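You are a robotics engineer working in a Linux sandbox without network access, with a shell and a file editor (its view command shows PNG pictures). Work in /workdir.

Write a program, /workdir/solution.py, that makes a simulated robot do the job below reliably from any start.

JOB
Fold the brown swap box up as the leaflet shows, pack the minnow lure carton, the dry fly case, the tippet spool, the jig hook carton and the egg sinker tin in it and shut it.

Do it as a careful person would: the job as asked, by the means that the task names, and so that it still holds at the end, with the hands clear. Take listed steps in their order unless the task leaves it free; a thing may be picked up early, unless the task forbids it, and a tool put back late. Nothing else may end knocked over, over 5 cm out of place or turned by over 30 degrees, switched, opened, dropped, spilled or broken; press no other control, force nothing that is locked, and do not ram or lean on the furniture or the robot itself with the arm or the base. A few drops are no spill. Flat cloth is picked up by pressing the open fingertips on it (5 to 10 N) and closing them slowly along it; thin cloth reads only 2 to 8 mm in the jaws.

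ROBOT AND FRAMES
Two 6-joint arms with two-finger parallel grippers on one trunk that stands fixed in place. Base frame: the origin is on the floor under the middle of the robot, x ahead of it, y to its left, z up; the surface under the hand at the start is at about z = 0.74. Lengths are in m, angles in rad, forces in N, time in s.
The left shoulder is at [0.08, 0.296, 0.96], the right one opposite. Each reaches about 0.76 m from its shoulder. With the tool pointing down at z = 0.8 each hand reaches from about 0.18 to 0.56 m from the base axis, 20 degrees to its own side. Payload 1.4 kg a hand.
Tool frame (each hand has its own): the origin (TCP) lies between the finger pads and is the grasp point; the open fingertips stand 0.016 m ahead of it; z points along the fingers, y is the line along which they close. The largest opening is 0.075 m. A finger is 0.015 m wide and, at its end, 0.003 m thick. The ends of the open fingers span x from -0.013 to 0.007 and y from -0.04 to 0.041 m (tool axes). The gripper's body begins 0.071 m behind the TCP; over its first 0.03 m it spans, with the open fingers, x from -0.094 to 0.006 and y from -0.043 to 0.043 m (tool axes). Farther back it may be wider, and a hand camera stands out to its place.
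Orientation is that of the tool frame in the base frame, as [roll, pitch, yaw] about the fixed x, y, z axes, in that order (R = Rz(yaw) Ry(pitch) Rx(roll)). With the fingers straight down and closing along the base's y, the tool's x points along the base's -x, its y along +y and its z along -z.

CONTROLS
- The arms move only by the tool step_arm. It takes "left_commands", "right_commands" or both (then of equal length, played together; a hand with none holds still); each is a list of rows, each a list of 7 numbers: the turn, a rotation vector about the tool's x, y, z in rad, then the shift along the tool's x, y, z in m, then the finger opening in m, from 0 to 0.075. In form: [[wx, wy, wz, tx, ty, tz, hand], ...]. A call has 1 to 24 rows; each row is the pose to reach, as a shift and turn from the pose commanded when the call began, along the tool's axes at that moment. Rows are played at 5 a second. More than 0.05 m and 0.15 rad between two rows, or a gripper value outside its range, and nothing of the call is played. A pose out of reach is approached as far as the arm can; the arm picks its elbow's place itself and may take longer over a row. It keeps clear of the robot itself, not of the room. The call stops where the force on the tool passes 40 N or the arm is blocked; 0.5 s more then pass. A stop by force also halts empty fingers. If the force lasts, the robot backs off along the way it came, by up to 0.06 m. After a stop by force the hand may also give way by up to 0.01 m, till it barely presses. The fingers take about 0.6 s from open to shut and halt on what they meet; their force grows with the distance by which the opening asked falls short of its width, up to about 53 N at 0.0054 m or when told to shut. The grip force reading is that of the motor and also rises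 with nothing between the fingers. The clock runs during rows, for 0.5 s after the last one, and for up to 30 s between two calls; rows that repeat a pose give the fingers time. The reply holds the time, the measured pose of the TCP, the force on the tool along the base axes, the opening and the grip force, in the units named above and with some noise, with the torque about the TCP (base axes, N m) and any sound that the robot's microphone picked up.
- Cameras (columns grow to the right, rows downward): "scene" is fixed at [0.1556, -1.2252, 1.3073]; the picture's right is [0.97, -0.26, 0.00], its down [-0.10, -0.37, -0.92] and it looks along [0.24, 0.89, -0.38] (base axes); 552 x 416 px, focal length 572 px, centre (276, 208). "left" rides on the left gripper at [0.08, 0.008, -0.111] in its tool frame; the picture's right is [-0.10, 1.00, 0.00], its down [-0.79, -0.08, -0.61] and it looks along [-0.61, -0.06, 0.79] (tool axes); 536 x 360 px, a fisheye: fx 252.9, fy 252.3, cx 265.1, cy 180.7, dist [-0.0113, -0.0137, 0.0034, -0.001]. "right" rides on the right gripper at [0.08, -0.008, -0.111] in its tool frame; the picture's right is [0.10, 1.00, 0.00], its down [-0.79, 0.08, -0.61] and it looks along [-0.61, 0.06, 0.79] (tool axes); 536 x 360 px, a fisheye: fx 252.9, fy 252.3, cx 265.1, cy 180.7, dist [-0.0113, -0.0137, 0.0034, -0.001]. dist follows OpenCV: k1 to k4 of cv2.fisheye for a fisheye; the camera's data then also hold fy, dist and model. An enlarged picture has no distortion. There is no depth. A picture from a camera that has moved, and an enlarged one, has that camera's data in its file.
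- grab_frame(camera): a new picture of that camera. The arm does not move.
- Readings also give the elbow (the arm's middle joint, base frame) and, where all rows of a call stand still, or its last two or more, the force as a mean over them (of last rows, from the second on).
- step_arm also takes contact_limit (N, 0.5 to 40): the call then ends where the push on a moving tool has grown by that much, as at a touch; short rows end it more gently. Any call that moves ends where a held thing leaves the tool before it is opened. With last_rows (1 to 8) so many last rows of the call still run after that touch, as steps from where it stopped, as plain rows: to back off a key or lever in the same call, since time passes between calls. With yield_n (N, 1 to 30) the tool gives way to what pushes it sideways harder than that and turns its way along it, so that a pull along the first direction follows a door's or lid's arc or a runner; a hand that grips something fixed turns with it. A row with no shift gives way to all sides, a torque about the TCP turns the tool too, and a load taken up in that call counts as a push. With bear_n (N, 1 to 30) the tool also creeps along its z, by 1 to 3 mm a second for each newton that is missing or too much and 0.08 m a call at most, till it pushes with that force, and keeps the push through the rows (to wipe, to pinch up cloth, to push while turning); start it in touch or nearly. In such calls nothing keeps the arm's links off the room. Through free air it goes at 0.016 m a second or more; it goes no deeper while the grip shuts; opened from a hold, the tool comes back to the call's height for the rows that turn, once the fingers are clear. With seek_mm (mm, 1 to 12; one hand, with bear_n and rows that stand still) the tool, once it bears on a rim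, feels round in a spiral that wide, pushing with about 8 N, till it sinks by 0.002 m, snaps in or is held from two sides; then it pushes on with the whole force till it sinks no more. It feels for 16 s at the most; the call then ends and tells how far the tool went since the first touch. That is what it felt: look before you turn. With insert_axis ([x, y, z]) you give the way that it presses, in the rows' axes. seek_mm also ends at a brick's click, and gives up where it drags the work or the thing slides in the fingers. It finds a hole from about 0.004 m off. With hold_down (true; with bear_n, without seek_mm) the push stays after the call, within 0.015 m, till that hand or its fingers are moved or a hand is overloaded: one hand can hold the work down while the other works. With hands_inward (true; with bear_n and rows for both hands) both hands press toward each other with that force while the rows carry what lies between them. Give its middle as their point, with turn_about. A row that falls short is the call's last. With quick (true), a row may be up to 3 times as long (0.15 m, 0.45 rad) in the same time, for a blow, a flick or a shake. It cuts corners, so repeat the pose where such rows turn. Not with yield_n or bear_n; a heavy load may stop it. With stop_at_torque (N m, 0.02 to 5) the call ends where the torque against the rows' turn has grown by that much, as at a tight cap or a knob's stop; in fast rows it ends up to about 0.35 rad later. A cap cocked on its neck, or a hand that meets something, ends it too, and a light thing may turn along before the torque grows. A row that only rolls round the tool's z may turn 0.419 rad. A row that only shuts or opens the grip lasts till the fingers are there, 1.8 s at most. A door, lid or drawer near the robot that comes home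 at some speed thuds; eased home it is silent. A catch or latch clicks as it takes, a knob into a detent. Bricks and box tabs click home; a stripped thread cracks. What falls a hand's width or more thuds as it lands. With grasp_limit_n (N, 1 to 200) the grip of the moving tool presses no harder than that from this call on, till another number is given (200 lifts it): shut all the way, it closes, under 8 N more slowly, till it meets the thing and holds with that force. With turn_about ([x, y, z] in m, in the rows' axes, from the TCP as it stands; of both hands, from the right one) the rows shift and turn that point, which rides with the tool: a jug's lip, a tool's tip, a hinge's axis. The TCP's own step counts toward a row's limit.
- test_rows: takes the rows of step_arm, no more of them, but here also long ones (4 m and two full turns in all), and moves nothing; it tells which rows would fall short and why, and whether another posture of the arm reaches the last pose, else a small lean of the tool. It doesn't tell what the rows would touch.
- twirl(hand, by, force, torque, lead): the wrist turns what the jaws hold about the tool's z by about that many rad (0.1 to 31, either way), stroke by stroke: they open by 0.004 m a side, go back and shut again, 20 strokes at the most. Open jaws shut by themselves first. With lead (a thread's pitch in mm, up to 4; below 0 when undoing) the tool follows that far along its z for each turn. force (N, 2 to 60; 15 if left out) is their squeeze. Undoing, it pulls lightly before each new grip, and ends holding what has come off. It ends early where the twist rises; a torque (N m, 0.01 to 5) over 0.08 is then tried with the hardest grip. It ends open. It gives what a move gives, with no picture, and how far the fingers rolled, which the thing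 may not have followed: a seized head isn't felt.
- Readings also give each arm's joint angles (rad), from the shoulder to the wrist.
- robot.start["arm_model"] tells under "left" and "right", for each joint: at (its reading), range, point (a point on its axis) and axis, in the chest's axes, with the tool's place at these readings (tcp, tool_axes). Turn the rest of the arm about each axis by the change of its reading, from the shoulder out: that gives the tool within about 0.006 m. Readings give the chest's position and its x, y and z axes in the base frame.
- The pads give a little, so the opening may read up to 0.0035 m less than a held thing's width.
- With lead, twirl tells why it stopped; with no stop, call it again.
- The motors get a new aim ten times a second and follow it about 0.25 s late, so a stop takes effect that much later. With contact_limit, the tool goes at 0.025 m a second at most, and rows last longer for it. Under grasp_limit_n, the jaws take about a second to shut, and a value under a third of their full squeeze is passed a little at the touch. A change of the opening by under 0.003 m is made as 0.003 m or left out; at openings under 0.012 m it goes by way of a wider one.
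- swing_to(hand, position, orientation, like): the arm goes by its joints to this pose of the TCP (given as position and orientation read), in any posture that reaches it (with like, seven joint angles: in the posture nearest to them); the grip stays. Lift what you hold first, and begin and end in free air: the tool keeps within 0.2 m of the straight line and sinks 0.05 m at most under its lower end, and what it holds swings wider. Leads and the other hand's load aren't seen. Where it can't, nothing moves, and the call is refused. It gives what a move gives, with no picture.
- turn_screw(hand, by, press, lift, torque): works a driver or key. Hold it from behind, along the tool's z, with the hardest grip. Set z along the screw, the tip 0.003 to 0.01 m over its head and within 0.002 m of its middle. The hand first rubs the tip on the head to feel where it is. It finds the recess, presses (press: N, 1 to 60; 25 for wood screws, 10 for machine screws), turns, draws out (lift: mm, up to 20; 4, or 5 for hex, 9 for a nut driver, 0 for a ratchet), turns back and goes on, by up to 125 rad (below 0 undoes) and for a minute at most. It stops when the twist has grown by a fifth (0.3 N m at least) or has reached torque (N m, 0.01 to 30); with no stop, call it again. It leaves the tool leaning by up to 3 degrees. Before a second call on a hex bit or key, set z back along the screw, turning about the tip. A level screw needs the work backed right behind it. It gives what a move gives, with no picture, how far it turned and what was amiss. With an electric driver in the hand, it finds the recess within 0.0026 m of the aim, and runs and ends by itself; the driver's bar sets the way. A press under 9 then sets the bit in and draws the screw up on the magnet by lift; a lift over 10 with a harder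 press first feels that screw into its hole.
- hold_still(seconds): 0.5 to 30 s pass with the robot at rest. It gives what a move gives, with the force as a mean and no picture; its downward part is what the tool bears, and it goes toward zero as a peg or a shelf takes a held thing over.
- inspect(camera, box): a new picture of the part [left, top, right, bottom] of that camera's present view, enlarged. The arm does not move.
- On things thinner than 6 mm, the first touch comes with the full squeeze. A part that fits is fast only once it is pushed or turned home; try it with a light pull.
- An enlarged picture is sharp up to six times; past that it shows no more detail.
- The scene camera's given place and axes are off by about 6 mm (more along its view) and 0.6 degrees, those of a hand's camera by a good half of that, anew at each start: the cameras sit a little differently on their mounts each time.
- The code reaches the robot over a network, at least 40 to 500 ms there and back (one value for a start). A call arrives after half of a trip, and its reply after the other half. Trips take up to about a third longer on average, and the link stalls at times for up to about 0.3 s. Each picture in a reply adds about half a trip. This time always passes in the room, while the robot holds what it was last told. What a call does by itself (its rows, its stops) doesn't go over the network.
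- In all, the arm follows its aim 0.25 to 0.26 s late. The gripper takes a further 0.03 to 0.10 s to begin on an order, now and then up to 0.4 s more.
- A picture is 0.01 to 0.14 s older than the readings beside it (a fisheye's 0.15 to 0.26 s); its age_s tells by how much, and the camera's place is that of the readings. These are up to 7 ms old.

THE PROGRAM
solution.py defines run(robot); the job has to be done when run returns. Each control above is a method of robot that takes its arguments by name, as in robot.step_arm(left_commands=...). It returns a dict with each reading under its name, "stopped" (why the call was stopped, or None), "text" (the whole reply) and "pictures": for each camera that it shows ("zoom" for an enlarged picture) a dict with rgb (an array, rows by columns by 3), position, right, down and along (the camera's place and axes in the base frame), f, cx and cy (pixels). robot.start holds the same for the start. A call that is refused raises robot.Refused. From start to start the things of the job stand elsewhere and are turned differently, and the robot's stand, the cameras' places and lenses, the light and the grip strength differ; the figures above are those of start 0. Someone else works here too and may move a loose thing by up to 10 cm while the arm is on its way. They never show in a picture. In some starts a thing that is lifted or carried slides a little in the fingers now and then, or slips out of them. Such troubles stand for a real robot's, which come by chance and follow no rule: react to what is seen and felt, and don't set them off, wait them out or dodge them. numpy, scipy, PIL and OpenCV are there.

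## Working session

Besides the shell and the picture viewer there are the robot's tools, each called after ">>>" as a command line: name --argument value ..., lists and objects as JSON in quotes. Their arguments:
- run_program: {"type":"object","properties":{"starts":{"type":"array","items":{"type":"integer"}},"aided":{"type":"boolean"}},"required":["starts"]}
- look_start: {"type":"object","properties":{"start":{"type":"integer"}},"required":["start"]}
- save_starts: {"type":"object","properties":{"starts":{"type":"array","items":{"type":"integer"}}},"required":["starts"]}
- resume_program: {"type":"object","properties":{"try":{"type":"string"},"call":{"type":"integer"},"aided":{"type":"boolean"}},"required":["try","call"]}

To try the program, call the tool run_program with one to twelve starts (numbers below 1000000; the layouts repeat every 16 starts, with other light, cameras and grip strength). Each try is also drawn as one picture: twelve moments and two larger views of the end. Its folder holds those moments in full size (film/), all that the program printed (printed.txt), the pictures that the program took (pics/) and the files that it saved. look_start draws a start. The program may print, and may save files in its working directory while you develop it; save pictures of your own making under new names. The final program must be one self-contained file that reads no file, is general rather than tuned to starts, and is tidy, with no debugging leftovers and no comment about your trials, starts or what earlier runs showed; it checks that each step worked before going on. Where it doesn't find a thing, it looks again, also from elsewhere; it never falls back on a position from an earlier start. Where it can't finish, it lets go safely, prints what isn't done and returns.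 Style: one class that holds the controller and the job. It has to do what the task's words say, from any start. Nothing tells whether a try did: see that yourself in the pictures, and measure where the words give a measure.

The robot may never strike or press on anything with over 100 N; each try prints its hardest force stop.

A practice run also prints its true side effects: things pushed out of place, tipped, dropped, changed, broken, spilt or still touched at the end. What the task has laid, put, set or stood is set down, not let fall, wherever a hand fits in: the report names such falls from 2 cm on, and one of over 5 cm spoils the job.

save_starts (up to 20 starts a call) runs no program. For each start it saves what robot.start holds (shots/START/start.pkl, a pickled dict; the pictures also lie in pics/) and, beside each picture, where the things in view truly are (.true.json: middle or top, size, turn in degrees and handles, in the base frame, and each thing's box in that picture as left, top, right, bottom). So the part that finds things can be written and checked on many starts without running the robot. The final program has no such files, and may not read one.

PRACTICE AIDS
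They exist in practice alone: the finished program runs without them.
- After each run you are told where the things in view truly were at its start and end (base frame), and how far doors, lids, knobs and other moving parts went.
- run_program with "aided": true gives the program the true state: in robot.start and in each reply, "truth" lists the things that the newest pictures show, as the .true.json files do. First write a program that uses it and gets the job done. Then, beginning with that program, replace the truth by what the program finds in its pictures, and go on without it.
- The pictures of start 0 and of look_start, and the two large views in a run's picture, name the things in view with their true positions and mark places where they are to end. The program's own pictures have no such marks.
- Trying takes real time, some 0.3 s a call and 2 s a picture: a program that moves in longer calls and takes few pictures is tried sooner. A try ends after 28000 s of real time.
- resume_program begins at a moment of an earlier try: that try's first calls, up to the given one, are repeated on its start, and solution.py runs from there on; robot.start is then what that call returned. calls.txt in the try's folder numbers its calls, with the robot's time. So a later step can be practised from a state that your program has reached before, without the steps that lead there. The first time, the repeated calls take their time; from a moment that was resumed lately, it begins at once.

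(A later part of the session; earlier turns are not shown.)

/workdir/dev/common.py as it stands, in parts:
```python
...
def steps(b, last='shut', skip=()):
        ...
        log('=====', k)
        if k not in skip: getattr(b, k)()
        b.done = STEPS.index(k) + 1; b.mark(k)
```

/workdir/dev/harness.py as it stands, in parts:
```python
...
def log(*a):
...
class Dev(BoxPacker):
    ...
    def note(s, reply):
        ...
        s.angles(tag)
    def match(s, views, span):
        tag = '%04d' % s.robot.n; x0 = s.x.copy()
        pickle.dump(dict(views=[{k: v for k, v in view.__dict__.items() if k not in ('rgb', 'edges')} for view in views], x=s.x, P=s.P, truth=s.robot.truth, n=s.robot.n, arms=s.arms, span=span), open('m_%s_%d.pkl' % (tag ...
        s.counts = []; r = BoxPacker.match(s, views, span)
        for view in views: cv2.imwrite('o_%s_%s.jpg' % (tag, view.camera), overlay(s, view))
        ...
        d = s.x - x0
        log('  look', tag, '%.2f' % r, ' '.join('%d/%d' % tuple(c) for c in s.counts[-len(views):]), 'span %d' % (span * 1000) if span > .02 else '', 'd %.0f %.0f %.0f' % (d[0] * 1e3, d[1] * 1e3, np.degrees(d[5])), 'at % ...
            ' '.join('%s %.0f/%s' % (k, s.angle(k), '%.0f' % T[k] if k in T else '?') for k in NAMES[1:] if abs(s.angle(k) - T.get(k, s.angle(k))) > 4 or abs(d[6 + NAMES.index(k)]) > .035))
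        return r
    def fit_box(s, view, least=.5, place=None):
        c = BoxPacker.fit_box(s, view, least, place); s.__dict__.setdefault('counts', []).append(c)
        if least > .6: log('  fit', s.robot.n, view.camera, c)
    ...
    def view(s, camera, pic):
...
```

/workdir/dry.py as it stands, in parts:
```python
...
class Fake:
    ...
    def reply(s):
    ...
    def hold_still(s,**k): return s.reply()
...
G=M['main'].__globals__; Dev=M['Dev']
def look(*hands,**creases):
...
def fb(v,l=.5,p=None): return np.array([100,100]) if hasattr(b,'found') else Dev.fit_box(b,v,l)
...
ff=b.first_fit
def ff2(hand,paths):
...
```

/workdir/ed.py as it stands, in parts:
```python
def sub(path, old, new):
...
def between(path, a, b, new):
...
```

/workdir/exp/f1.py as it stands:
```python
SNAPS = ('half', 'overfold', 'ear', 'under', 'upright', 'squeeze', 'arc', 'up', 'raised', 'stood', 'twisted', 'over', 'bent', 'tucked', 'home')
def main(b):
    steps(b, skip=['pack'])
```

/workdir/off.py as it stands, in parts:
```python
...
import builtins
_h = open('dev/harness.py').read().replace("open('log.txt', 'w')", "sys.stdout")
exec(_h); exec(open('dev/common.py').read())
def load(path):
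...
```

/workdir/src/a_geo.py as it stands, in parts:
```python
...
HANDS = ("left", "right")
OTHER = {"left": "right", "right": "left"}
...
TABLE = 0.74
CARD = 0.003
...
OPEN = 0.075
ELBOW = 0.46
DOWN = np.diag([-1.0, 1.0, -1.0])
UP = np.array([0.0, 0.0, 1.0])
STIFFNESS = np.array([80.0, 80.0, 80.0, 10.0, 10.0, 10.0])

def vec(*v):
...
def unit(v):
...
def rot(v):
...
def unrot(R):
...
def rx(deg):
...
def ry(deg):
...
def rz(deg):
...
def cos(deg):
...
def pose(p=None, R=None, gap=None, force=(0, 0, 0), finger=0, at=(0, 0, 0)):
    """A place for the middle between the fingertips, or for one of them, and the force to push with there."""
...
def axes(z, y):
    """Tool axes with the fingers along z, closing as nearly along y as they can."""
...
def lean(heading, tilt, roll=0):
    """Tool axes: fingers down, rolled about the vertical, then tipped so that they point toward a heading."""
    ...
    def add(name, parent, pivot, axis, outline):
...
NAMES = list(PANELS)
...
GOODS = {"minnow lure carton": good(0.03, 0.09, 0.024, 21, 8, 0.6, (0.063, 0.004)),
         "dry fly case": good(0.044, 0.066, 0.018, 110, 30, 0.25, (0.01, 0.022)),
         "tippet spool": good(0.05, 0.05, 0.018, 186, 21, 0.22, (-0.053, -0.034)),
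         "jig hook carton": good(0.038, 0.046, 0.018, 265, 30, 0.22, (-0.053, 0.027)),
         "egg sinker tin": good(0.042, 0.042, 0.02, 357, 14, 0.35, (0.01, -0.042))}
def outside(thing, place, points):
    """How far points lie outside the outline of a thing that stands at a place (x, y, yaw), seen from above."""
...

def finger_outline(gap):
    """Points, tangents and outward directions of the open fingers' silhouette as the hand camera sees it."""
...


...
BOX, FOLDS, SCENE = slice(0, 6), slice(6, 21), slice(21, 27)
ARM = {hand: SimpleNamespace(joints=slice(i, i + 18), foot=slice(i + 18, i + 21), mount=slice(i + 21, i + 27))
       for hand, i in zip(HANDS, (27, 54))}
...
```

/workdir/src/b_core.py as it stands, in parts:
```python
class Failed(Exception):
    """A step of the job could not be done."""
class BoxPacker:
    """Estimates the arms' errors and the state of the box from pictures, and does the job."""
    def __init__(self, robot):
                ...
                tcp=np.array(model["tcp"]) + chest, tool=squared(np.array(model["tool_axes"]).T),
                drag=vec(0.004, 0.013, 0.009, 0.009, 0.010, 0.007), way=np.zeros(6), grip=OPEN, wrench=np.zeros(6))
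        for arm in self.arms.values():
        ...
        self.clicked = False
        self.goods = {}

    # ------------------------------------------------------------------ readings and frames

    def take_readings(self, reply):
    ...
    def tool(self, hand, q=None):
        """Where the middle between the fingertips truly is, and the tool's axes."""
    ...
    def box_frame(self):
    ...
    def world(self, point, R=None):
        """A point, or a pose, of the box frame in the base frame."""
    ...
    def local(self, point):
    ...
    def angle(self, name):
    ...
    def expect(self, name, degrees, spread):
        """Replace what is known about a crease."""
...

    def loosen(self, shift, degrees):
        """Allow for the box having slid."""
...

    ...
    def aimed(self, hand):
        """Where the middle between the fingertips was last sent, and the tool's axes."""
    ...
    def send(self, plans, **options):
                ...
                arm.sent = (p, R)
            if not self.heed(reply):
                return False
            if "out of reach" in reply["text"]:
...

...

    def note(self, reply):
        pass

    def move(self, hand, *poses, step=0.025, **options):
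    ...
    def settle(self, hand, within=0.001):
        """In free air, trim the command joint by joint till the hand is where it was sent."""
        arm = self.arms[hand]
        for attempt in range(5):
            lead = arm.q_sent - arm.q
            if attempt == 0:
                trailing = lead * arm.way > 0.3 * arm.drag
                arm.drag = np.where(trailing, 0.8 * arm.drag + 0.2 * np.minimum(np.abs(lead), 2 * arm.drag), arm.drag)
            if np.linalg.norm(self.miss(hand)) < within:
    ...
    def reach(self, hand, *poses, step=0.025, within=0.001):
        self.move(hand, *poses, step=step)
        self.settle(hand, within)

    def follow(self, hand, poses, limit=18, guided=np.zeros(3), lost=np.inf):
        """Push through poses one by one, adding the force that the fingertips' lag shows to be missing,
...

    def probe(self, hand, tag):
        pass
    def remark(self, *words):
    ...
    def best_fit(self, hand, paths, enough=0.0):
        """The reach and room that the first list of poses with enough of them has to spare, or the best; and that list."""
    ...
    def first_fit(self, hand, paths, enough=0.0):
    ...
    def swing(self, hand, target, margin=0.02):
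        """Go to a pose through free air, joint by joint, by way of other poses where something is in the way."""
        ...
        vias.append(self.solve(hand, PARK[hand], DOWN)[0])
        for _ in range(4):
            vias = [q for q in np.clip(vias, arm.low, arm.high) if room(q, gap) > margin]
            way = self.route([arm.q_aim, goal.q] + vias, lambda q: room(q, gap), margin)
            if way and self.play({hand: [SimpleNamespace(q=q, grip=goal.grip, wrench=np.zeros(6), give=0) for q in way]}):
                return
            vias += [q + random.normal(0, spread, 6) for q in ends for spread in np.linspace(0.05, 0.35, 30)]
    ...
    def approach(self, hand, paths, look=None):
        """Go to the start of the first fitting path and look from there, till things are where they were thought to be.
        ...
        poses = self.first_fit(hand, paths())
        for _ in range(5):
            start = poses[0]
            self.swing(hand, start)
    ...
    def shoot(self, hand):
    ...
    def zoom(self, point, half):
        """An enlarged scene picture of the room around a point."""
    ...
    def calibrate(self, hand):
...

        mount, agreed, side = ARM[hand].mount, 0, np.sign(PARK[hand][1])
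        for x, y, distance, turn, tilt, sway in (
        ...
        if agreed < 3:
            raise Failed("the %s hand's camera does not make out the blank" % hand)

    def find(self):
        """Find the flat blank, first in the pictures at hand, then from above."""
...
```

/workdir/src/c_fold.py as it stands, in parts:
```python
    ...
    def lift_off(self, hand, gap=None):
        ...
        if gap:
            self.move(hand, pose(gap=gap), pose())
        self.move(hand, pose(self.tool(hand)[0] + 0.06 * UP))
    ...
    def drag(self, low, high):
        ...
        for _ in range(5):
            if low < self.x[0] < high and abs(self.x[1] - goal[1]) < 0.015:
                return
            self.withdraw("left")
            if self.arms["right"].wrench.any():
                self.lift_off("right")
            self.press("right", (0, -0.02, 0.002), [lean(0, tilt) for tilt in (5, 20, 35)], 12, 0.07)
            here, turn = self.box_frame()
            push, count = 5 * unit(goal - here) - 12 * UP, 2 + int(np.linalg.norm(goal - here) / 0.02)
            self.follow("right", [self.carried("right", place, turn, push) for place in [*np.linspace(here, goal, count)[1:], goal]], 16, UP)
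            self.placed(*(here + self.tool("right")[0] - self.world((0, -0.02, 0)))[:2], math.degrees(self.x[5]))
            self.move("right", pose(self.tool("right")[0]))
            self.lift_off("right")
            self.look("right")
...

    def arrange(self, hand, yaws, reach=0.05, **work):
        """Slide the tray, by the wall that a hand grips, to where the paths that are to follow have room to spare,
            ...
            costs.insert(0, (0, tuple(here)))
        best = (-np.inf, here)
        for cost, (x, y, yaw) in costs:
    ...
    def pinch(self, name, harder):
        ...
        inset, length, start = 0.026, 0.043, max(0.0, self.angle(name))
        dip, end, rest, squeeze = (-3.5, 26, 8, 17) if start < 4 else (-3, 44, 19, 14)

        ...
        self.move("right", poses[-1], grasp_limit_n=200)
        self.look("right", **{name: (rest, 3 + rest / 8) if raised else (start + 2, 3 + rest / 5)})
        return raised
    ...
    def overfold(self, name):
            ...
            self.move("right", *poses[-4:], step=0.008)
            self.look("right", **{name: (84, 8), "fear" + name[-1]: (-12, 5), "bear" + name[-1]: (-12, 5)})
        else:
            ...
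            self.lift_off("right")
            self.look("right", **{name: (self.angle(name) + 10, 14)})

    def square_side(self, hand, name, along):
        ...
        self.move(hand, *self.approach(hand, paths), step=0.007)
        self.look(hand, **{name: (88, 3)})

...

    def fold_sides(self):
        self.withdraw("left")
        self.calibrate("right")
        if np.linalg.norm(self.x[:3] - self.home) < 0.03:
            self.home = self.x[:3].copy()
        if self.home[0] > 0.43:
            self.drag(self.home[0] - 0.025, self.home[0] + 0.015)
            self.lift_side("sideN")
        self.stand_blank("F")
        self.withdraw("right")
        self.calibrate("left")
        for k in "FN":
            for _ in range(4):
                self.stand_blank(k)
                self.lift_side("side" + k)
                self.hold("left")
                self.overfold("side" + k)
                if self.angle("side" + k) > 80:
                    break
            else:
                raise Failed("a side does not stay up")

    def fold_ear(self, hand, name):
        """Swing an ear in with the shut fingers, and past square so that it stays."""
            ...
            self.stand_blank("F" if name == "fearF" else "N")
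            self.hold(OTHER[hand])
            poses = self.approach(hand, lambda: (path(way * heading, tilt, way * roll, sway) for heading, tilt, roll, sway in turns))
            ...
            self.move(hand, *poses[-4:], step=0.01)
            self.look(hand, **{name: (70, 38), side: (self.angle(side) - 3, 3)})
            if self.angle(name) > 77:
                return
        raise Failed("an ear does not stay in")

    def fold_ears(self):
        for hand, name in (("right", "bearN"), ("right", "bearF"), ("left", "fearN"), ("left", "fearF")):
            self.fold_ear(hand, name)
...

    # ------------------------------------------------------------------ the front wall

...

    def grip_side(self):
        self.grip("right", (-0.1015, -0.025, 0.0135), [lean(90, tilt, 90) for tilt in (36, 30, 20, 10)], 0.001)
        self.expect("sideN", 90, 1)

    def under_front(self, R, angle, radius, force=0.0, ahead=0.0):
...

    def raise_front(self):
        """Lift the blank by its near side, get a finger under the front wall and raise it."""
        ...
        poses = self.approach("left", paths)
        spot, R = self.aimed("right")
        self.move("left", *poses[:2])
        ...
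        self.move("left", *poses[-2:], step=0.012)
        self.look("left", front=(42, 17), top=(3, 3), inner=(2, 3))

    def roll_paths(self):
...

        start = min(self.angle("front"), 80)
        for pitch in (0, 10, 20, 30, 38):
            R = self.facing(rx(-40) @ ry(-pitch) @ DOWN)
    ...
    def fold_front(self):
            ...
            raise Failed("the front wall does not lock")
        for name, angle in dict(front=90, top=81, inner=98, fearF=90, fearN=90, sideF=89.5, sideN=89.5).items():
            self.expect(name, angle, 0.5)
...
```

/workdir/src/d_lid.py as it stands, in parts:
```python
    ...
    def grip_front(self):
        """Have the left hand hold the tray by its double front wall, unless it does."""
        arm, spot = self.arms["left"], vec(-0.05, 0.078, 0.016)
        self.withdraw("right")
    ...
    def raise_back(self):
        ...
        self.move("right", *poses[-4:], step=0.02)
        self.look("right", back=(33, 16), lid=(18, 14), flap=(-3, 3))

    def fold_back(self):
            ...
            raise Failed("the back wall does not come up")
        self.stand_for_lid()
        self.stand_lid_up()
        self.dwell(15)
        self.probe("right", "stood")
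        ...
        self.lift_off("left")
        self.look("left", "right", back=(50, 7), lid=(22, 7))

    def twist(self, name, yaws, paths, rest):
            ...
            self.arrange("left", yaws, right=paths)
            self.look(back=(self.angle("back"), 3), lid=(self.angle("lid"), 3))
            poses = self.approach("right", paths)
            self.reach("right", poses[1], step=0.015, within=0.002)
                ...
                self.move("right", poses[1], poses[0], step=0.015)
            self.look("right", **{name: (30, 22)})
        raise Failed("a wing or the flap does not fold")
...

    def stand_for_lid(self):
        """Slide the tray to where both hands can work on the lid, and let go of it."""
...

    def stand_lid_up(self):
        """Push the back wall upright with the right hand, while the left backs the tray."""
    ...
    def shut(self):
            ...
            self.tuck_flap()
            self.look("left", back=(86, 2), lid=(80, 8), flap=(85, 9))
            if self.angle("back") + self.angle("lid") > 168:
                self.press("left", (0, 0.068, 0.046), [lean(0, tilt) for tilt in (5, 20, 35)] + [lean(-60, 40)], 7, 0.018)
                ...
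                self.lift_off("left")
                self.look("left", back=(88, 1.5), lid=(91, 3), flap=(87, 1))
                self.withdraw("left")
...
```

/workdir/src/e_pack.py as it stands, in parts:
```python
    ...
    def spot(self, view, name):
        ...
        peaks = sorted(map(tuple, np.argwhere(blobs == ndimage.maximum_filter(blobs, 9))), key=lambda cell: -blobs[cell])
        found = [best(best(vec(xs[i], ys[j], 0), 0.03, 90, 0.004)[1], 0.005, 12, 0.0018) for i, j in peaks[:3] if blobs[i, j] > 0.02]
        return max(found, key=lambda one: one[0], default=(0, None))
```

```bash
cd /workdir && cat > /tmp/e.py <<'EOF'
from ed import *
# ---- core: stops
between(B, "            if not self.heed(reply):\n", "    def note(self", '''            if not self.heed(reply) or "out of reach" in reply["text"]:
                self.recover(plans, HANDS if reply["stopped"] else plans)
                return False
        return True

    def heed(self, reply):
        """Take in a reply. Tells whether its call ran without a stop."""
        self.take_readings(reply)
        self.clicked |= "heard: click" in reply["text"]
        self.note(reply)
        return not reply["stopped"]

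    def dwell(self, seconds):
        if not self.heed(self.robot.hold_still(seconds=seconds)):
            self.recover((), HANDS)

    def recover(self, moving, halted):
        """Go on from where halted arms stand; one that was only holding takes up its load again."""
        loads = {hand: self.arms[hand].wrench[:3] for hand in halted if hand not in moving and self.arms[hand].wrench.any()}
        for hand in halted:
            self.synchronise(hand)
        for hand, force in loads.items():
            self.move(hand, pose(force=0.93 * force))

    def synchronise(self, hand):
        """Make the robot's command known again by sending a hand to where it is, if the robot allows it there."""
        arm = self.arms[hand]
        p, R = arm.read
        try:
            arm.in_step = self.heed(self.robot.swing_to(
                hand=hand, position=p.tolist(), orientation=Rotation.from_matrix(R).as_euler("xyz").tolist(), like=np.insert(arm.q, 2, 0).tolist()))
        except self.robot.Refused:
            arm.in_step = False
        self.remark("sync", hand, arm.in_step)
        arm.sent, arm.q_sent, arm.q_aim, arm.wrench = arm.read, arm.q.copy(), arm.q.copy(), np.zeros(6)

''')
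sub(B, "grip=OPEN, wrench=np.zeros(6))", "grip=OPEN, wrench=np.zeros(6), in_step=True)")
sub(B, """for q in way]):
                return
""", """for q in way]):
                if arm.in_step and np.abs(arm.q_sent - arm.q)[[0, 4, 5]].max() < 0.03:
                    return
                self.synchronise(hand)
                self.move(hand, target)
                return
            if not arm.in_step:
                self.move(hand, pose(self.tool(hand)[0] + (0.02, 0, 0.02)))
""")
sub(B, '''    def loosen(self''', '''    def relax(self, degrees, *names):
        """Allow for creases having given."""
        k = [FOLDS.start + NAMES.index(name) for name in names]
        self.P[k, k] += math.radians(degrees) ** 2

    def loosen(self''')
sub(B, """        self.move(hand, *poses, step=step)
        self.settle(hand, within)
""", """        ran = self.move(hand, *poses, step=step)
        self.settle(hand, within)
        return ran
""")
sub(B, "        self.goods = {}\n", "        self.goods = {}\n        self.calibrated = set()\n")
sub(B, "        mount, agreed, side = ARM", "        if hand in self.calibrated:\n            return\n        self.withdraw(OTHER[hand])\n        mount, agreed, side = ARM")
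sub(B, """does not make out the blank" % hand)\n""", """does not make out the blank" % hand)\n        self.calibrated.add(hand)\n""")
# ---- folding
sub(C, "            self.move(hand, pose(gap=gap), pose())", "            self.move(hand, pose(gap=min(OPEN, max(gap, self.arms[hand].gap + 0.01))), pose())")
sub(C, "abs(self.x[1] - goal[1]) < 0.015:", "abs(self.x[1] - goal[1]) < 0.015 and abs(self.x[5]) < 0.09 + 0.03 * attempt:")
sub(C, "        for _ in range(5):\n            if low < self.x[0]", "        for attempt in range(6):\n            if low < self.x[0]")
between(C, "            here, turn = self.box_frame()\n            push", "            self.move(\"right\", pose(self.tool(\"right\")[0]))\n", '''            here, yaw = self.x[:3].copy(), math.degrees(self.x[5])
            push, count = 5 * unit(goal - here) - 12 * UP, 2 + int(max(np.linalg.norm(goal - here) / 0.02, abs(yaw) / 5))
            self.follow("right", [self.carried("right", here + (goal - here) * t, rz(yaw * (1 - t)), push)
                                  for t in (*np.linspace(0, 1, count)[1:], 1)], 16, UP)
            self.placed(*(here + self.tool("right")[0] - self.world((0, -0.02, 0)))[:2], yaw / 3)
''')
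between(C, "    def arrange(self", "        best = (-np.inf, here)", '''    def front_limit(self, yaw):
        """How far toward the goods and their board the box may stand at a yaw."""
        points, y0 = self.local(self.card_points()) @ rz(yaw).T, self.home[1]
        edges = [self.goods[name][1] - thing.length / 2 if name in self.goods else y0 + 0.19 for name, thing in GOODS.items()]
        edge = min([y for y in edges if y > y0 + 0.17], default=np.inf)
        return min(edge - 0.015 - max(0.115, points[points[:, 2] < 0.035, 1].max()), y0 + 0.19 - points[points[:, 2] < 0.012, 1].max())

    def arrange(self, hand, yaws, **work):
        """Slide the tray, by the wall that a hand grips, to where the paths that are to follow have room to spare, at one
        of some yaws (the first is preferred), and pin it down again. Tells how much there is to spare."""
        arm, state, (x0, y0) = self.arms[hand], self.x.copy(), self.home[:2]
        here, q = vec(*state[:2], math.degrees(state[5])), arm.q
        usual = vec(0.41, min(y0 + 0.05, -0.1), yaws[0])
        places = {(np.clip(x, x0 - 0.105, x0 + 0.05), limit - y, yaw) for yaw, limit in zip(yaws, map(self.front_limit, yaws))
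                  for x in (0.335, 0.36, 0.385, 0.41, 0.435, 0.46) for y in (0, 0.025, 0.05, 0.08, 0.11)}
        costs = sorted((np.linalg.norm((place - usual) * (0.05, 0.05, 0.0002)), place) for place in places)
        if min(yaws) - 5 < here[2] < max(yaws) + 5 and here[1] < self.front_limit(here[2]) + 0.005:
            costs.insert(0, (0, tuple(here)))
''')
sub(C, """**{name: (rest, 3 + rest / 8) if raised else (start + 2, 3 + rest / 5)})""", """**{name: (0, rest if raised else start + 2, 34)})""")
sub(C, "(-3.5, 26, 8, 17) if start < 4 else (-3, 44, 19, 14)", "(-3.5, 26, 10, 17) if start < 4 else (-3, 44, 22, 14)")
sub(C, """            self.look("right", **{name: (84, 8), "fear" + name[-1]: (-12, 5), "bear" + name[-1]: (-12, 5)})""",
"""            for ear in ("fear", "bear"):
                self.expect(ear + name[-1], -6, 3)
            self.look("right", **{name: (15, 85, 92)})""")
sub(C, "**{name: (self.angle(name) + 10, 14)})", "**{name: (0, self.angle(name), 90)})")
sub(C, "        self.look(hand, **{name: (88, 3)})", "        self.expect(name, 86, 3)\n        self.look(hand)")
between(C, "    def fold_sides(self):", "    def fold_ear(self", '''    def fold_sides(self):
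        self.calibrate("right")
        if np.linalg.norm(self.x[:3] - self.home) < 0.03 and "left" not in self.calibrated:
            self.home = self.x[:3].copy()
        if self.home[0] > 0.43 and self.angle("sideN") < 15:
            self.drag(self.home[0] - 0.025, self.home[0] + 0.015)
            self.lift_side("sideN")
        self.stand_blank("F")
        self.calibrate("left")
        self.locate(*GOODS)
        for k in "FN":
            for attempt in range(5):
                if self.angle("side" + k) > (78 if attempt else 70):
                    break
                self.stand_blank(k)
                self.lift_side("side" + k)
                self.hold("left")
                self.overfold("side" + k)
            else:
                raise Failed("a side does not stay up")

''')
between(C, "        for _ in range(4):\n            self.stand_blank(\"F\" if", "            self.hold(OTHER", '''        for attempt in range(5):
            if self.angle(name) > 79 - 2 * attempt:
                return
            self.stand_blank(name[-1])
''')
between(C, "            self.look(hand, **{name: (70, 38)", "        raise Failed(\"an ear", '''            self.expect(side, self.angle(side) - 3, 4)
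            self.look(hand, **{name: (-20, 85, 93)})
''')
between(C, "        for hand, name in ((\"right\", \"bearN\")", "    # ------------------------------------------------------------------ the front", '''        for hand, name in (("right", "bearN"), ("right", "bearF"), ("left", "fearF")):
            self.fold_ear(hand, name)
        self.hold("right")
        self.square_side("left", "sideF", 0.05)
        self.fold_ear("left", "fearN")

''')
between(C, "    def grip_side(self):", "        self.grip(\"right\", (-0.1015", '''    def grip_side(self):
        self.withdraw("left")
        self.lift_off("right", 0.034)
''')
between(C, "    def raise_front(self):", "        spot, R = self.aimed(\"right\")", '''    def lifting_paths(self):
        """Ways to get a finger under the front wall and swing it up."""
        span = 0.075 if self.angle("top") + self.angle("inner") < 45 else 0.038
        for pitch in (0, 10, 20, 30):
            R = self.facing(rx(-40) @ ry(-pitch) @ DOWN)
            yield [self.under_front(R, 38, 0.155), self.under_front(R, 19, 0.124), self.under_front(R, 18, span - 0.005),
                   *[self.under_front(R, angle, min(span, np.interp(angle, (18, 60), (0.075, 0.05))), 0.5 + angle / 40) for angle in range(25, 96, 10)],
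                   self.under_front(R, 60, 0.06), self.under_front(R, 60, 0.07, ahead=0.05)]

    def raise_front(self):
        """Lift the blank by its near side, get a finger under the front wall and raise it."""
        poses = self.approach("left", self.lifting_paths)
''')
sub(C, """        self.look("left", front=(42, 17), top=(3, 3), inner=(2, 3))""", """        self.relax(2, "top", "inner")\n        self.look("left", front=(0, 44, 60))""")
between(C, "        start = min(self.angle(\"front\"), 80)\n", "        for name, angle in dict(front=90", '''        def sprung(angle, back=0.0, force=0.0):
            held, turn = over(bent), rot(crease.axis * math.radians(angle - 90))
            tip = crease.point + turn @ (held.p - back * held.R[:, 2] - crease.point)
            return pose(tip, turn @ held.R, held.gap + 0.012 * (force == 0), force * crease.onward(angle), finger=-1)

        crease, start = self.crease("front"), min(self.angle("front"), 80)
        bent = np.clip(self.angle("top") + self.angle("inner") - 25, 60, 110)
        for pitch in (0, 10, 20, 30, 38):
            R = self.facing(rx(-40) @ ry(-pitch) @ DOWN)
            if self.angle("top") + self.angle("inner") < 55:
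                bends, poses = range(0, 141, 10), [self.under_front(R, start, 0.075, ahead=0.045)]
                poses += [self.under_front(R, angle, radius, force) for angle, radius, force in (
                    (start, 0.06, 0), (start / 2 + 45, 0.052, 1.5), (95, 0.05, 2.9), (86, 0.05, 0.5), (86, 0.074, 0.5))]
            else:
                bends, poses = np.maximum(range(0, 141, 10), bent), [sprung(start, 0.06), sprung(start)]
                poses += [sprung(angle, force=5) for angle in np.linspace(start, 90, 4)]
            yield [*poses, *map(over, bends), *[pose(self.world((0, 0.078, 0.004)), self.facing(rx(tilt) @ ry(-pitch) @ DOWN), 0.01) for tilt in (0, 6)]]

    def roll_front(self):
        poses = self.approach("left", self.roll_paths)
        self.move("left", *poses[:6], step=0.006)
        self.follow("left", poses[6:13])
        self.follow("left", poses[13:-2], limit=14, guided=self.box_frame()[1][:, 1])
        return poses[-2].R

    def lock_front(self, R):
        """Slide the fingers down both walls to the base, squeeze the walls together there and rock the hand,
        which works the inner one down, till its tabs click."""
        across, foot, gap = self.box_frame()[1][:, 0], self.world((0, 0.083, 0.004)), 0.029
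        for tilt in (3, 6, 6, 8, 4, 8, 6, 8, 4, 8, 6, 8):
            self.move("left", pose(gap=gap), *[pose(foot, R, gap, -13 * UP, finger=1)] * 3, step=0.008)
            self.probe("left", "down")
            spot = self.world((0, 0.078, 0.004))
            self.move("left", *[pose(spot, R, 0, -8 * UP)] * 4, *[pose(spot, rot(across * math.radians(tilt)) @ R, 0, -8 * UP)] * 3)
            self.probe("left", "squeeze")
            if self.clicked or self.arms["left"].gap < 0.005:
                break
            gap = 0.018 if self.arms["left"].gap < 0.012 else 0.029
        self.move("left", pose(R=R))
        self.lift_off("left", 0.03)

    def fold_front(self):
        self.clicked = self.clicked and self.angle("front") > 30
        for attempt in range(6):
            if self.clicked:
                break
            if self.arms["right"].gap < 0.001 or not self.arms["right"].wrench.any():
                self.grip_side()
            paths = self.lifting_paths if self.angle("front") < 30 else self.roll_paths
            if self.best_fit("left", paths())[0] < 0:
                self.withdraw("left")
                if self.arrange("right", (0, -10, -20, 10), left=paths) < -0.005:
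                    self.grip_side()
                    self.arrange("right", (0, -10, -20, 10), left=paths)
            if self.angle("sideF") < 79:
                self.square_side("left", "sideF", 0.02)
            if self.angle("front") < 30:
                self.raise_front()
                continue
            self.lock_front(self.roll_front())
            if not self.clicked:
                self.expect("top", 52, 1)
                self.relax(5, "sideF")
                self.look("left", front=(10, 55, 92), inner=(-50, 65, 130))
        if not self.clicked:
            raise Failed("the front wall does not lock")
''')
# ---- lid
sub(D, "vec(-0.05, 0.078, 0.016)", "vec(-0.05, 0.078, 0.028 if any(map(self.packed, self.goods)) else 0.016)")
sub(D, """        self.look("right", back=(33, 16), lid=(18, 14), flap=(-3, 3))""", """        self.relax(3, "flap")\n        self.loosen(0.006, 2)\n        self.look("right", back=(0, 43, 55), lid=(-3, 5, 22))""")
sub(D, "back=(50, 7), lid=(22, 7))", "back=(35, 50, 62), lid=(0, 20, 40))")
sub(D, """            self.look(back=(self.angle("back"), 3), lid=(self.angle("lid"), 3))
            poses""", """            self.relax(2, "back", "lid")
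            self.look()
            poses""")
sub(D, "        for _ in range(4):\n            self.grip_front()\n            self.arrange(\"left\", yaws", "        for _ in range(4):\n            if self.angle(name) > rest - 5:\n                return\n            self.grip_front()\n            self.arrange(\"left\", yaws")
sub(D, "**{name: (30, 22)})", "**{name: (-10, self.angle(name), 95)})")
sub(D, ", 63)\n        self.stand_for_lid()\n", ", 63)\n")
between(D, "    def stand_for_lid(self):", "    def stand_lid_up", '''    def lid_paths(self):
        return [[self.raising(0, off=0.05), self.raising(0.5, 2), self.astride(40, 3, 0), self.astride(72, 4.5, 10.5), self.astride(83, 6.5, 0)]]

    def stand_for_lid(self, also=lambda: [[]]):
        """Slide the tray to where both hands can work on the lid, and the left can take one of some more paths, and let go."""
        def paths():
            return (poses + more for poses in self.flap_paths() for more in also())

        self.withdraw("right")
        if min(self.best_fit("left", paths())[0], self.best_fit("right", self.lid_paths())[0]) < -0.003 or self.x[1] > self.front_limit(0):
            self.grip_front()
            self.arrange("left", (0, -10, 10, -20, 20, -30), left=paths, right=self.lid_paths)
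        if self.arms["left"].wrench.any():
            self.lift_off("left", 0.03)
        self.relax(2, "back", "lid")
        self.look("left")

''')
sub(D, """            self.look(back=(self.angle("back"), 3), lid=(self.angle("lid"), 3))
            self.stand_lid_up()""", """            self.withdraw("left")
            self.stand_for_lid()
            self.stand_lid_up()""")
sub(D, """self.look("left", back=(86, 2), lid=(80, 8), flap=(85, 9))""", """self.look("left", back=(45, 87, 91), lid=(20, 84, 95))""")
sub(D, """                self.look("left", back=(88, 1.5), lid=(91, 3), flap=(87, 1))""", """                self.expect("back", 88, 1.5)\n                self.look("left", lid=(45, 91, 96))""")
sub(D, """            self.withdraw("left")
            self.look(back=(60, 12), lid=(50, 14), flap=(68, 3))
""", """            self.expect("flap", 68, 3)
""")
sub(D, "self.angle(\"lid\") > 168", "self.angle(\"lid\") > 166")
# ---- goods
sub(E, "0.03, 90, 0.004)", "0.015 + thing.length / 3, 90, 0.004)")
open(E, 'a').write('''
    def locate(self, *names):
        """Find goods afresh with the left hand's camera: from where it is, from above where they were or seem to be,
        then from other places. Tells whether all were found."""
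        def search(view):
            for name in list(hints):
                score, place = self.spot(view, name)
                self.spotted(view, name, score, place)
                if score > 0.55 and view.camera == "left" and np.linalg.norm(place[:2] - self.tool("left")[0][:2]) < 0.17:
                    self.goods[name] = place
                    del hints[name]
                elif score > 0.35:
                    hints[name] = place[:2]

        hints = {name: self.goods.pop(name, self.home + (0, 0.31, 0))[:2] for name in names}
        search(self.shoot("left"))
        for turn, offset in ((-60, None), (0, None), (-60, (-0.1, 0.32)), (60, None), (0, (0.08, 0.3)), (-90, (0, 0.08)),
                             (90, (0, 0.42)), (-100, None), (0, (0.15, 0.15)), (0, (-0.12, 0.15)), (100, None)):
            if hints and self.oversee("left", vec(*(self.home[:2] + offset if offset else next(iter(hints.values()))), TABLE), 0.11, turn):
                search(self.shoot("left"))
                if hints and turn == 0:
                    search(self.zoom(self.home + (0, 0.25, 0), 0.3))
        return not hints

    # ------------------------------------------------------------------ packing

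    def packed(self, name):
        """Tells whether a thing lies in the box, clear of where the wings and the flap come down."""
        x, y, yaw = self.goods.get(name, np.zeros(3))
        rim = self.local(GOODS[name].rim @ rz(yaw).T + (x, y, TABLE))
        return np.abs(rim[:, 0]).max() < 0.09 and -0.076 < rim[:, 1].min() and rim[:, 1].max() < 0.065

    def clearance(self, name, points):
        """How far some points keep from the box's walls and from the other goods."""
        x, y, z = np.moveaxis(self.local(points), -1, 0)
        gaps = [np.maximum(np.abs(np.maximum(np.abs(x) - 0.104, np.abs(y) - 0.078)) - 0.005, z - 0.047)]
        gaps += [np.maximum(outside(GOODS[other], place, points), z - 0.008 - GOODS[other].height)
                 for other, place in self.goods.items() if other != name]
        return np.min(gaps, axis=(0, -1))

    def free_slot(self, name):
        """A thing's place in the box, or the nearest at which it and the fingers have room."""
        thing, shifts = GOODS[name], np.arange(-0.12, 0.121, 0.003)
        spots = (thing.slot + np.stack(np.meshgrid(shifts, shifts), -1).reshape(-1, 2)) @ np.eye(2, 3)
        spots = spots[(np.abs(spots[:, 0]) + thing.width / 2 < 0.086) & (np.abs(spots[:, 1] + 0.006) + thing.length / 2 < 0.066)]
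        shape = np.r_[thing.rim, thing.rim[::4] / 2, jaws(thing.width + 0.008) @ lean(-90, 25, -90).T]
        room = np.minimum(self.clearance(name, self.world(spots[:, None] + shape + CARD * UP)), 0.003)
        return spots[np.argmax(20 * room - np.linalg.norm(spots[:, :2] - thing.slot, axis=1))]

    def slot_paths(self, *spots):
        """Ways to come down on places in the box with a thing between the fingers."""
        for tilt, sway in ((20, 0), (30, 0), (38, 0), (38, 10), (42, 16)):
            R = self.facing(ry(-sway) @ lean(-90, tilt, -90))
            yield [pose(self.world((*spot[:2], z)), R, 0) for spot in spots for z in (CARRY, 0.032, 0.002)]

    def pick_paths(self, name):
        """Ways to take a thing across its width and carry it over the box, those with room for the fingers first."""
        thing, (x, y, yaw), options = GOODS[name], self.goods[name], []
        over = self.first_fit("left", self.slot_paths(thing.slot))[0]
        tilt, ahead = math.degrees(math.asin(-over.R[2, 0])), math.degrees(self.x[5]) - 90
        for heading in range(-180, 180, 20) if thing.round else (yaw - 90, yaw + 90):
            for steeper, sway in itertools.product((0, 10, -10, -20, -30), (0, 8, -8, 16, -16, 24)):
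                R = rz(heading + 90) @ ry(-sway) @ lean(-90, tilt + steeper, -90)
                room, gap = max((min(self.clearance(name, (x, y, TABLE + 0.008) + jaws(gap) @ R.T), 0.003) + gap / 20, gap)
                                for gap in (min(OPEN, thing.width + 0.028), thing.width + 0.014))
                cost = abs(steeper) + abs(sway) + 5 * (1 - cos(heading - ahead)) - 8000 * room
                options.append((cost, len(options), R, gap))
        for _, _, R, gap in sorted(options):
            down = [pose(vec(x, y, TABLE + z), R, gap) for z in (0.08, 0.036, 0.004)]
            yield [*down, pose(vec(x, y, TABLE + CARRY), R, 0), pose((down[0].p + over.p) / 2, R @ rot(unrot(R.T @ over.R) / 2)), over]

    def transfer(self, name):
        """Take a thing gently, carry it low, and set it down in the box. Tells whether it stayed between the fingers."""
        def look_again(hand):
            if not self.locate(name):
                raise Failed("the %s is not in sight" % name)

        arm = self.arms["left"]
        if name not in self.goods:
            look_again("left")
        hover, above, touch, lifted, _, over = self.approach("left", lambda: self.pick_paths(name), look_again)
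        if np.linalg.norm(self.tool("left")[0] - hover.p) > 0.02:
            self.swing("left", hover)
        self.reach("left", above, step=0.012, within=0.0015)
        self.move("left", touch, step=0.006)
        self.reach("left", pose(vec(*touch.p[:2], self.tool("left")[0][2] + 0.002)), within=0.0015)
        self.probe("left", "astride")
        held = self.tool("left")[0][2] < TABLE + 0.021 and self.move("left", *[pose(gap=0)] * 7, grasp_limit_n=GENTLE) and arm.gap > 0.015
        self.probe("left", "grasp")
        if held and self.move("left", lifted, over, step=0.015) and arm.gap > 0.015:
            self.look()
            over, above, down = self.first_fit("left", self.slot_paths(self.free_slot(name)))
            held = self.reach("left", over, above, step=0.012, within=0.0015) and self.move("left", down, down, step=0.005)
            self.probe("left", "laid")
            self.goods[name] = vec(*down.p[:2], 0)
        else:
            held, self.goods[name] = False, vec(*self.tool("left")[0][:2], 0)
        held = held and arm.gap > 0.015
        self.set_down()
        return held

    def set_down(self):
        """Lower what the left hand holds, unless it is down, let it go and rise."""
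        arm, (x, y, z) = self.arms["left"], self.aimed("left")[0]
        if arm.grip == 0 and arm.gap > 0.015 and z > TABLE + 0.01:
            self.move("left", pose(vec(x, y, TABLE + 0.008)), step=0.006)
        self.move("left", *[pose(gap=min(OPEN, arm.gap + 0.01))] * 3)
        self.move("left", pose(vec(x, y, TABLE + 0.08)), step=0.01, grasp_limit_n=200)

    def pack(self):
        self.stand_for_lid(lambda: self.slot_paths(*(thing.slot for thing in GOODS.values())))
        self.locate(*GOODS)
        tries, laid = dict.fromkeys(GOODS, 0), dict.fromkeys(GOODS, True)
        while max(tries.values()) < 6:
            waiting = [name for name in GOODS if not self.packed(name) or not laid[name] and tries[name] < 3]
            if waiting:
                name = min(waiting, key=tries.get)
                tries[name] += 1
                laid[name] = self.transfer(name)
                self.locate(name)
            elif self.locate(*GOODS) and all(map(self.packed, GOODS)):
                return
        raise Failed("the %s does not go in" % name)
''')
sub(A, "def finger_outline(gap):", '''def jaws(gap):
    """Points around the open fingers, from the middle between their tips, in tool axes."""
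    return np.array([[x, s * (gap / 2 + y), -depth] for depth, thick in ((0, .0025), (.01, .0043), (.02, .006), (.03, .008), (.042, .013))
                     for x in np.linspace(-.006 - .85 * depth, .006, 4) for y in (0, thick) for s in (1, -1)])


def finger_outline(gap):''')
sub(A, "ELBOW = 0.46\n", "ELBOW = 0.46\nCARRY = 0.068\nGENTLE = 8\n")
open(F, 'w').write('''
    # ------------------------------------------------------------------ the job

    def let_go(self):
        """Take both hands off the work and out of the way, as far as that can be done."""
        for action in (self.set_down if self.arms["left"].grip == 0 and self.arms["left"].gap > 0.02 else tuple,
                       lambda: self.withdraw(*HANDS), lambda: self.withdraw("right"), lambda: self.withdraw("left")):
            try:
                action()
            except (Failed, self.robot.Refused):
                continue

    def persist(self, step):
        """Do a step; after a failure, let go, look at the box and go on with what is left of it. Gives the last trouble."""
        for attempt in range(3):
            try:
                if attempt and self.calibrated:
                    self.relax(3, *(name for name in NAMES[1:] if self.angle(name) > 3))
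                    self.look()
                return step()
            except (Failed, self.robot.Refused) as error:
                trouble = error
                self.remark("TROUBLE", error)
                self.let_go()
        return trouble

    def work(self):
        steps = [(self.find, "find the blank"), (self.fold_sides, "fold up the sides"), (self.fold_ears, "fold in the ears"),
                 (self.fold_front, "fold and lock the front wall"), (self.fold_back, "raise the back wall and the lid"),
                 (self.fold_wings, "fold the lid's wings and flap"), (self.pack, "pack the goods"), (self.shut, "shut the box")]
        for i, (step, _) in enumerate(steps):
            trouble = self.persist(step)
            if trouble:
                print("Stopped because %s. Not done: %s." % (trouble, "; ".join(words for _, words in steps[i:])))
                return
        self.let_go()
        print("The box is folded, packed and shut.")


def run(robot):
    BoxPacker(robot).work()
''')
sub(B, "    def probe(self", "    def spotted(self, *what):\n        pass\n\n    def probe(self")
# ---- dev
H = 'dev/harness.py'
sub(H, "def match(s, views, span):", "def match(s, views, span, ranges):")
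sub(H, "span=span)", "span=span, ranges=ranges, home=s.home)")
sub(H, "BoxPacker.match(s, views, span)", "BoxPacker.match(s, views, span, ranges)")
sub(H, "'%.2f' % r, ' '.join('%d/%d' % tuple(c) for c in s.counts[-len(views):])", "'%.2f' % r[0], 'lead %.0f' % r[1] if ranges else ' '.join('%d/%d' % tuple(c) for c in s.counts[-len(views):])")
sub(H, "or abs(d[6 + NAMES.index(k)]) > .035))", "or k in ranges))")
sub(H, "s.angle(k))) > 4 or", "s.angle(k))) > 7 or")
open('dev/common.py', 'a').write('''
def _spotted(s, view, name, score, place):
    if not hasattr(view, 'saved'):
        view.saved = True
        pickle.dump(dict(views=[{k: v for k, v in view.__dict__.items() if k not in ('rgb', 'edges')}], x=s.x, P=s.P, truth=s.robot.truth, n=s.robot.n, arms=s.arms, home=s.home), open('g_%04d.pkl' % s.robot.n, 'wb'))
    t = s.robot.truth.get(name)
    err = '' if place is None or not t else '%s %.0f' % (((place[:2] - t['centre'][:2]) * 1e3).round(), 0 if GOODS[name].round else (place[2] - t['yaw']) % 180 - 90)
    log('  spot', s.robot.n, view.camera[0], name[:6], '%.2f' % score, err, '' if place is None or not s.calibrated else (s.local(vec(*place[:2], 0))[:2] * 1e3).round())
Dev.spotted = _spotted
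''')
sub('dev/common.py', "        if k not in skip: getattr(b, k)()\n", "        if k not in skip and b.persist(getattr(b, k)): return log('GAVE UP')\n")
sub('exp/f1.py', "steps(b, skip=['pack'])", "steps(b)")
sub('exp/f1.py', "'half', 'overfold', 'ear', 'under', 'upright', 'squeeze', 'arc', 'up',", "'half', 'squeeze', 'grasp', 'laid',")
EOF
PYTHONPATH=. python3 /tmp/e.py; cat dry.py | head -90; cat dryall.sh mk.py | head -24
```

```text
"""dry run of solution.py on ideal kinematics: dry.py [start]"""
import sys,os,pickle,numpy as np,runpy
from scipy.spatial.transform import Rotation
D='/tmp/dry'+(sys.argv[1] if len(sys.argv)>1 else ''); os.makedirs(D,exist_ok=True); os.system('rm -f %s/*'%D); os.chdir(D)
M=runpy.run_path('/workdir/solution.py')
start=pickle.load(open('/workdir/shots/%s/start.pkl'%(sys.argv[1] if len(sys.argv)>1 else 15),'rb'))
class Fake:
    Refused=RuntimeError
    def __init__(s): s.start=start; s.t=0
    def bind(s,b):
        s.b=b; s.cmd={h:a.sent for h,a in b.arms.items()}; s.q={h:a.q.copy() for h,a in b.arms.items()}; s.g={h:a.gap for h,a in b.arms.items()}
    def reply(s):
        r=dict(text='',stopped=None,time_s=round(s.t,1))
        for h in s.cmd:
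            r[h+'_position']=s.cmd[h][0]; r[h+'_orientation']=Rotation.from_matrix(s.cmd[h][1]).as_euler('xyz'); r[h+'_joint angles']=np.insert(s.q[h],2,0)
            r[h+'_finger_gap']=s.g[h]; r[h+'_ft_force']=[0,0,0]; r[h+'_wrist_torque']=[0,0,0]; r[h+'_grip_force']=0
        return r
    def step_arm(s,**k):
        for h in s.cmd:
            rows=k.get(h+'_commands')
            if not rows: continue
            p0,R0=s.cmd[h]; last=np.zeros(6); s.t+=.2*len(rows)+.7
            for r in rows:
                r=np.array(r); assert np.linalg.norm(r[3:6]-last[3:])<=.05 and np.linalg.norm(M['unrot'](M['rot'](r[:3])@M['rot'](last[:3]).T))<=.15,('row too long',r,last); last=r[:6]
                s.cmd[h]=(p0+R0@r[3:6],R0@M['rot'](r[:3])); s.q[h],_=M['inverse'](s.b.arms[h],*s.cmd[h]); s.g[h]=r[6]
        return s.reply()
    def hold_still(s,**k): return s.reply()
    def grab_frame(s,camera): return dict(text='',pictures={camera:start['pictures'][camera]})
    def inspect(s,camera,box): return dict(text='',pictures={'zoom':start['pictures'][camera]})
f=Fake(); b=M['Dev'](f); f.bind(b); b.dry=True
G=M['main'].__globals__; Dev=M['Dev']
def look(*hands,**creases):
    good=dict(side=88,fear=86,bear=86,back=creases.get('back',(0,))[0]+2,lid=creases.get('lid',(0,))[0]-2)
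    for k,(a,sp) in creases.items():
        if k[:4]=='side' and a<50 or k[:4] in('fear','bear') and a<0 or k in('back','lid') and (sp<=3 or a>70): b.expect(k,a,1)
        else: b.expect(k,good.get(k[:4],a),1)
    if creases.get('lid',(0,))[0]==80: b.expect('lid',86,1)
b.miss=lambda h:np.zeros(3); b.look=look; b.settle=lambda *a,**k:None; b.mark=lambda n:None; b.probe=lambda *a:None; b.trace=lambda *a:None
b.fit=lambda *a:None if hasattr(b,'found') else Dev.fit(b,*a)
def fb(v,l=.5,p=None): return np.array([100,100]) if hasattr(b,'found') else Dev.fit_box(b,v,l)
b.fit_box=fb; b.fit=lambda *a: None if hasattr(b,'found') else Dev.fit(b,*a)
def find(): Dev.find(b); b.found=1; G['log']('home',b.home.round(3))
b.find=find
def lock(R): Dev.lock_front(b,R); b.clicked=True
b.lock_front=lock
note=b.note; held=set()
def note2(r):
    for h,a in b.arms.items():
        if a.wrench.any(): a.q=a.q_aim.copy()
        import inspect
        fn=[f.function for f in inspect.stack()]
        if a.gap==0 and (('grip' in fn or 'twist' in fn) and 'swing' not in fn and abs(b.tool(h)[0][2]-.98)>.02 or h in held): a.gap=.0022 if h=='right' else .009; held.add(h)
        elif a.gap>0: held.discard(h)
        if 'pinch' in fn and h=='right' and a.wrench.any() and a.grip<.047: a.gap=a.grip+.024
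b.note=note2
ff=b.first_fit
def ff2(hand,paths):
    paths=list(paths); room=b.surroundings(hand,True); out=[]
    import inspect
    for P in paths:
        try: rows=b.line(hand,P)
        except Exception as e: out.append('X'); continue
        re=[r.reach for r in rows]; ro=[room(r.q,r.grip,r.give) for r in rows]; i=int(np.argmin(re)); r=rows[i]; a=b.arms[hand]
        lim=np.minimum(r.q+r.give-a.low,a.high-r.q-r.give); j=int(lim.argmin()) if lim.min()<r.reach+.01 else 'L'
        k=int(np.argmin(ro)); balls,radii=G['arm_balls'](a,rows[k].q,rows[k].grip); o,sz=b.balls(G['OTHER'][hand])
        d=dict(plat=np.linalg.norm(balls-np.clip(balls,*G['PLATFORM']),axis=1)-radii,easel=(b.home+(.197,0,0)-balls)@G['EASEL']-radii,arm=(np.linalg.norm(balls[:,None]-o,axis=2)-sz).min(1)-radii)
        w=min(d,key=lambda k:d[k].min()); w=w+str(int(d[w].argmin())) if d[w].min()<ro[k]+.006 else 'tab'
        out.append('r%.2f(j%s@%d) %.0f(%s@%d)'%(re[i],j,i,ro[k]*1e3,w,k))
    fn=[f.function for f in inspect.stack()[1:4]]; b.remark=lambda *a:got.append(a); got=[]
    try: r=ff(hand,paths); got=[(0,0,[i for i,P in enumerate(paths) if P is r][0],got[0][2])]; del b.remark
    except G['Failed']:
        r=[P for P,o in zip(paths,out) if o!='X']; got=[(0,0,-1,-1)]
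        if not r: G['log']('!!',hand,fn,'all out of reach'); raise
        r=r[0]
    key=(hand,fn[1],len(paths),round(b.x[5],1),np.round(r[2].p if len(r)>2 else r[0].p,1).tobytes())
    if key not in seen and (len(sys.argv)>2 or got[0][3]<0): G['log']('!!' if got[0][2]<0 else '  ',hand,fn[1],b.x[:2].round(2),'->',got[0][2:],' | '.join(out))
    seen.add(key); return r
seen=set()
b.first_fit=ff2
try: M['main'](b); print('dry ok',b.robot.n,'calls',round(f.t),'s')
except Exception as e:
    import traceback; print('FAIL',e,[(t.name,t.lineno) for t in traceback.extract_tb(e.__traceback__)][2:])
#!/bin/sh
for i in ${@:-0 1 2 3 4 5 6 7 8 9 10 11 12 13 14 15}; do echo $i; done | OMP_NUM_THREADS=1 OPENBLAS_NUM_THREADS=1 xargs -P2 -I{} sh -c 'r=$(python3 dry.py {} 2>&1 | tail -1); echo "{}: $r"'
import sys,base64,zlib,glob,pickle
# mk.py exp.py [ckfile]
src=''.join(open(f).read() for f in sorted(glob.glob('src/*.py')))
ck=''
if len(sys.argv)>2:
    raw=open(sys.argv[2],'rb').read(); ck=base64.b85encode(zlib.compress(raw)).decode(); print('resume at call',pickle.loads(raw)['n'])
open('solution.py','w').write(src+'\nCHECK = %r\n'%ck+open('dev/harness.py').read()+open('dev/common.py').read()+open(sys.argv[1]).read())Traceback (most recent call last):
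  File "/tmp/e.py", line 41, in <module>
    sub(B, """for q in way]):
    ~~~^^^^^^^^^^^^^^^^^^^^^^
                    return
                    ^^^^^^
    ...<7 lines>...
                    self.move(hand, pose(self.tool(hand)[0] + (0.02, 0, 0.02)))
                    ^^^^^^^^^^^^^^^^^^^^^^^^^^^^^^^^^^^^^^^^^^^^^^^^^^^^^^^^^^^
    """)
    ^^^^
  File "/workdir/ed.py", line 2, in sub
    s = open(path).read(); assert s.count(old) == 1, (path, s.count(old), old[:60]); open(path, 'w').write(s.replace(old, new))
                                  ^^^^^^^^^^^^^^^^^
AssertionError: ('src/b_core.py', 0, 'for q in way]):\n                return\n')
```

```bash
cd /workdir && python3 - <<'EOF'
s = open('/tmp/e.py').read()
i = s.index('sub(B, """for q in way]):')
s = "from ed import *\n" + s[i:].replace('for q in way]):', 'for q in way]}):')
open('/tmp/e2.py', 'w').write(s)
EOF
PYTHONPATH=. python3 /tmp/e2.py && cat > /tmp/e.py <<'EOF'
from ed import *
between('dry.py', "def look(*hands", "b.miss=lambda", '''def look(*hands,**creases):
    for k,(lo,a,hi) in creases.items(): b.expect(k,a,1)
import json
TG={t['name']:np.array([*t['centre'][:2],t['yaw']%180-90]) for c in ('scene','left','right') for t in json.load(open('/workdir/shots/%s/pics/000_%s.true.json'%(sys.argv[1],c)))['things'] if t['name'] in G['GOODS']}
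def locate(*names):
    for n in names: b.goods.setdefault(n,TG[n])
    return True
b.locate=locate
b.persist=lambda step:step()
''')
sub('dry.py', "def fb(v,l=.5,p=None)", "def fb(v,l=.5,p=None,panels=None)")
sub('dry.py', "        elif a.gap>0: held.discard(h)\n", "        elif a.gap>0: held.discard(h)\n        if a.gap==0 and h=='left' and 'transfer' in fn and 'swing' not in fn: a.gap=.04\n")
sub('dry.py', "    for P in paths:\n        try: rows", "    for P in paths[:12]:\n        try: rows")
sub('dry.py', "def ff2(hand,paths):", "def ff2(hand,paths):\n    paths=list(paths)\n    if len(paths)>40:\n        r=ff(hand,paths); i=[i for i,P in enumerate(paths) if P is r][0]\n        if i>1: G['log']('   pick',r[0].p.round(2),i,r[0].R[:,2].round(2),'sway %.0f'%np.degrees(r[0].R[2,1]),r[0].gap)\n        return r")
sub('dev/harness.py', "def fit_box(s, view, least=.5, place=None):\n        c = BoxPacker.fit_box(s, view, least, place)", "def fit_box(s, view, least=.5, place=None, panels=None):\n        c = BoxPacker.fit_box(s, view, least, place, panels)")
EOF
PYTHONPATH=. python3 /tmp/e.py && python3 mk.py exp/f1.py && time sh dryall.sh 14 7
```

```text
7: dry ok 439 calls 922 s
14: dry ok 457 calls 945 s
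real	0m39.060s
user	1m8.845s
sys	0m0.286s
```

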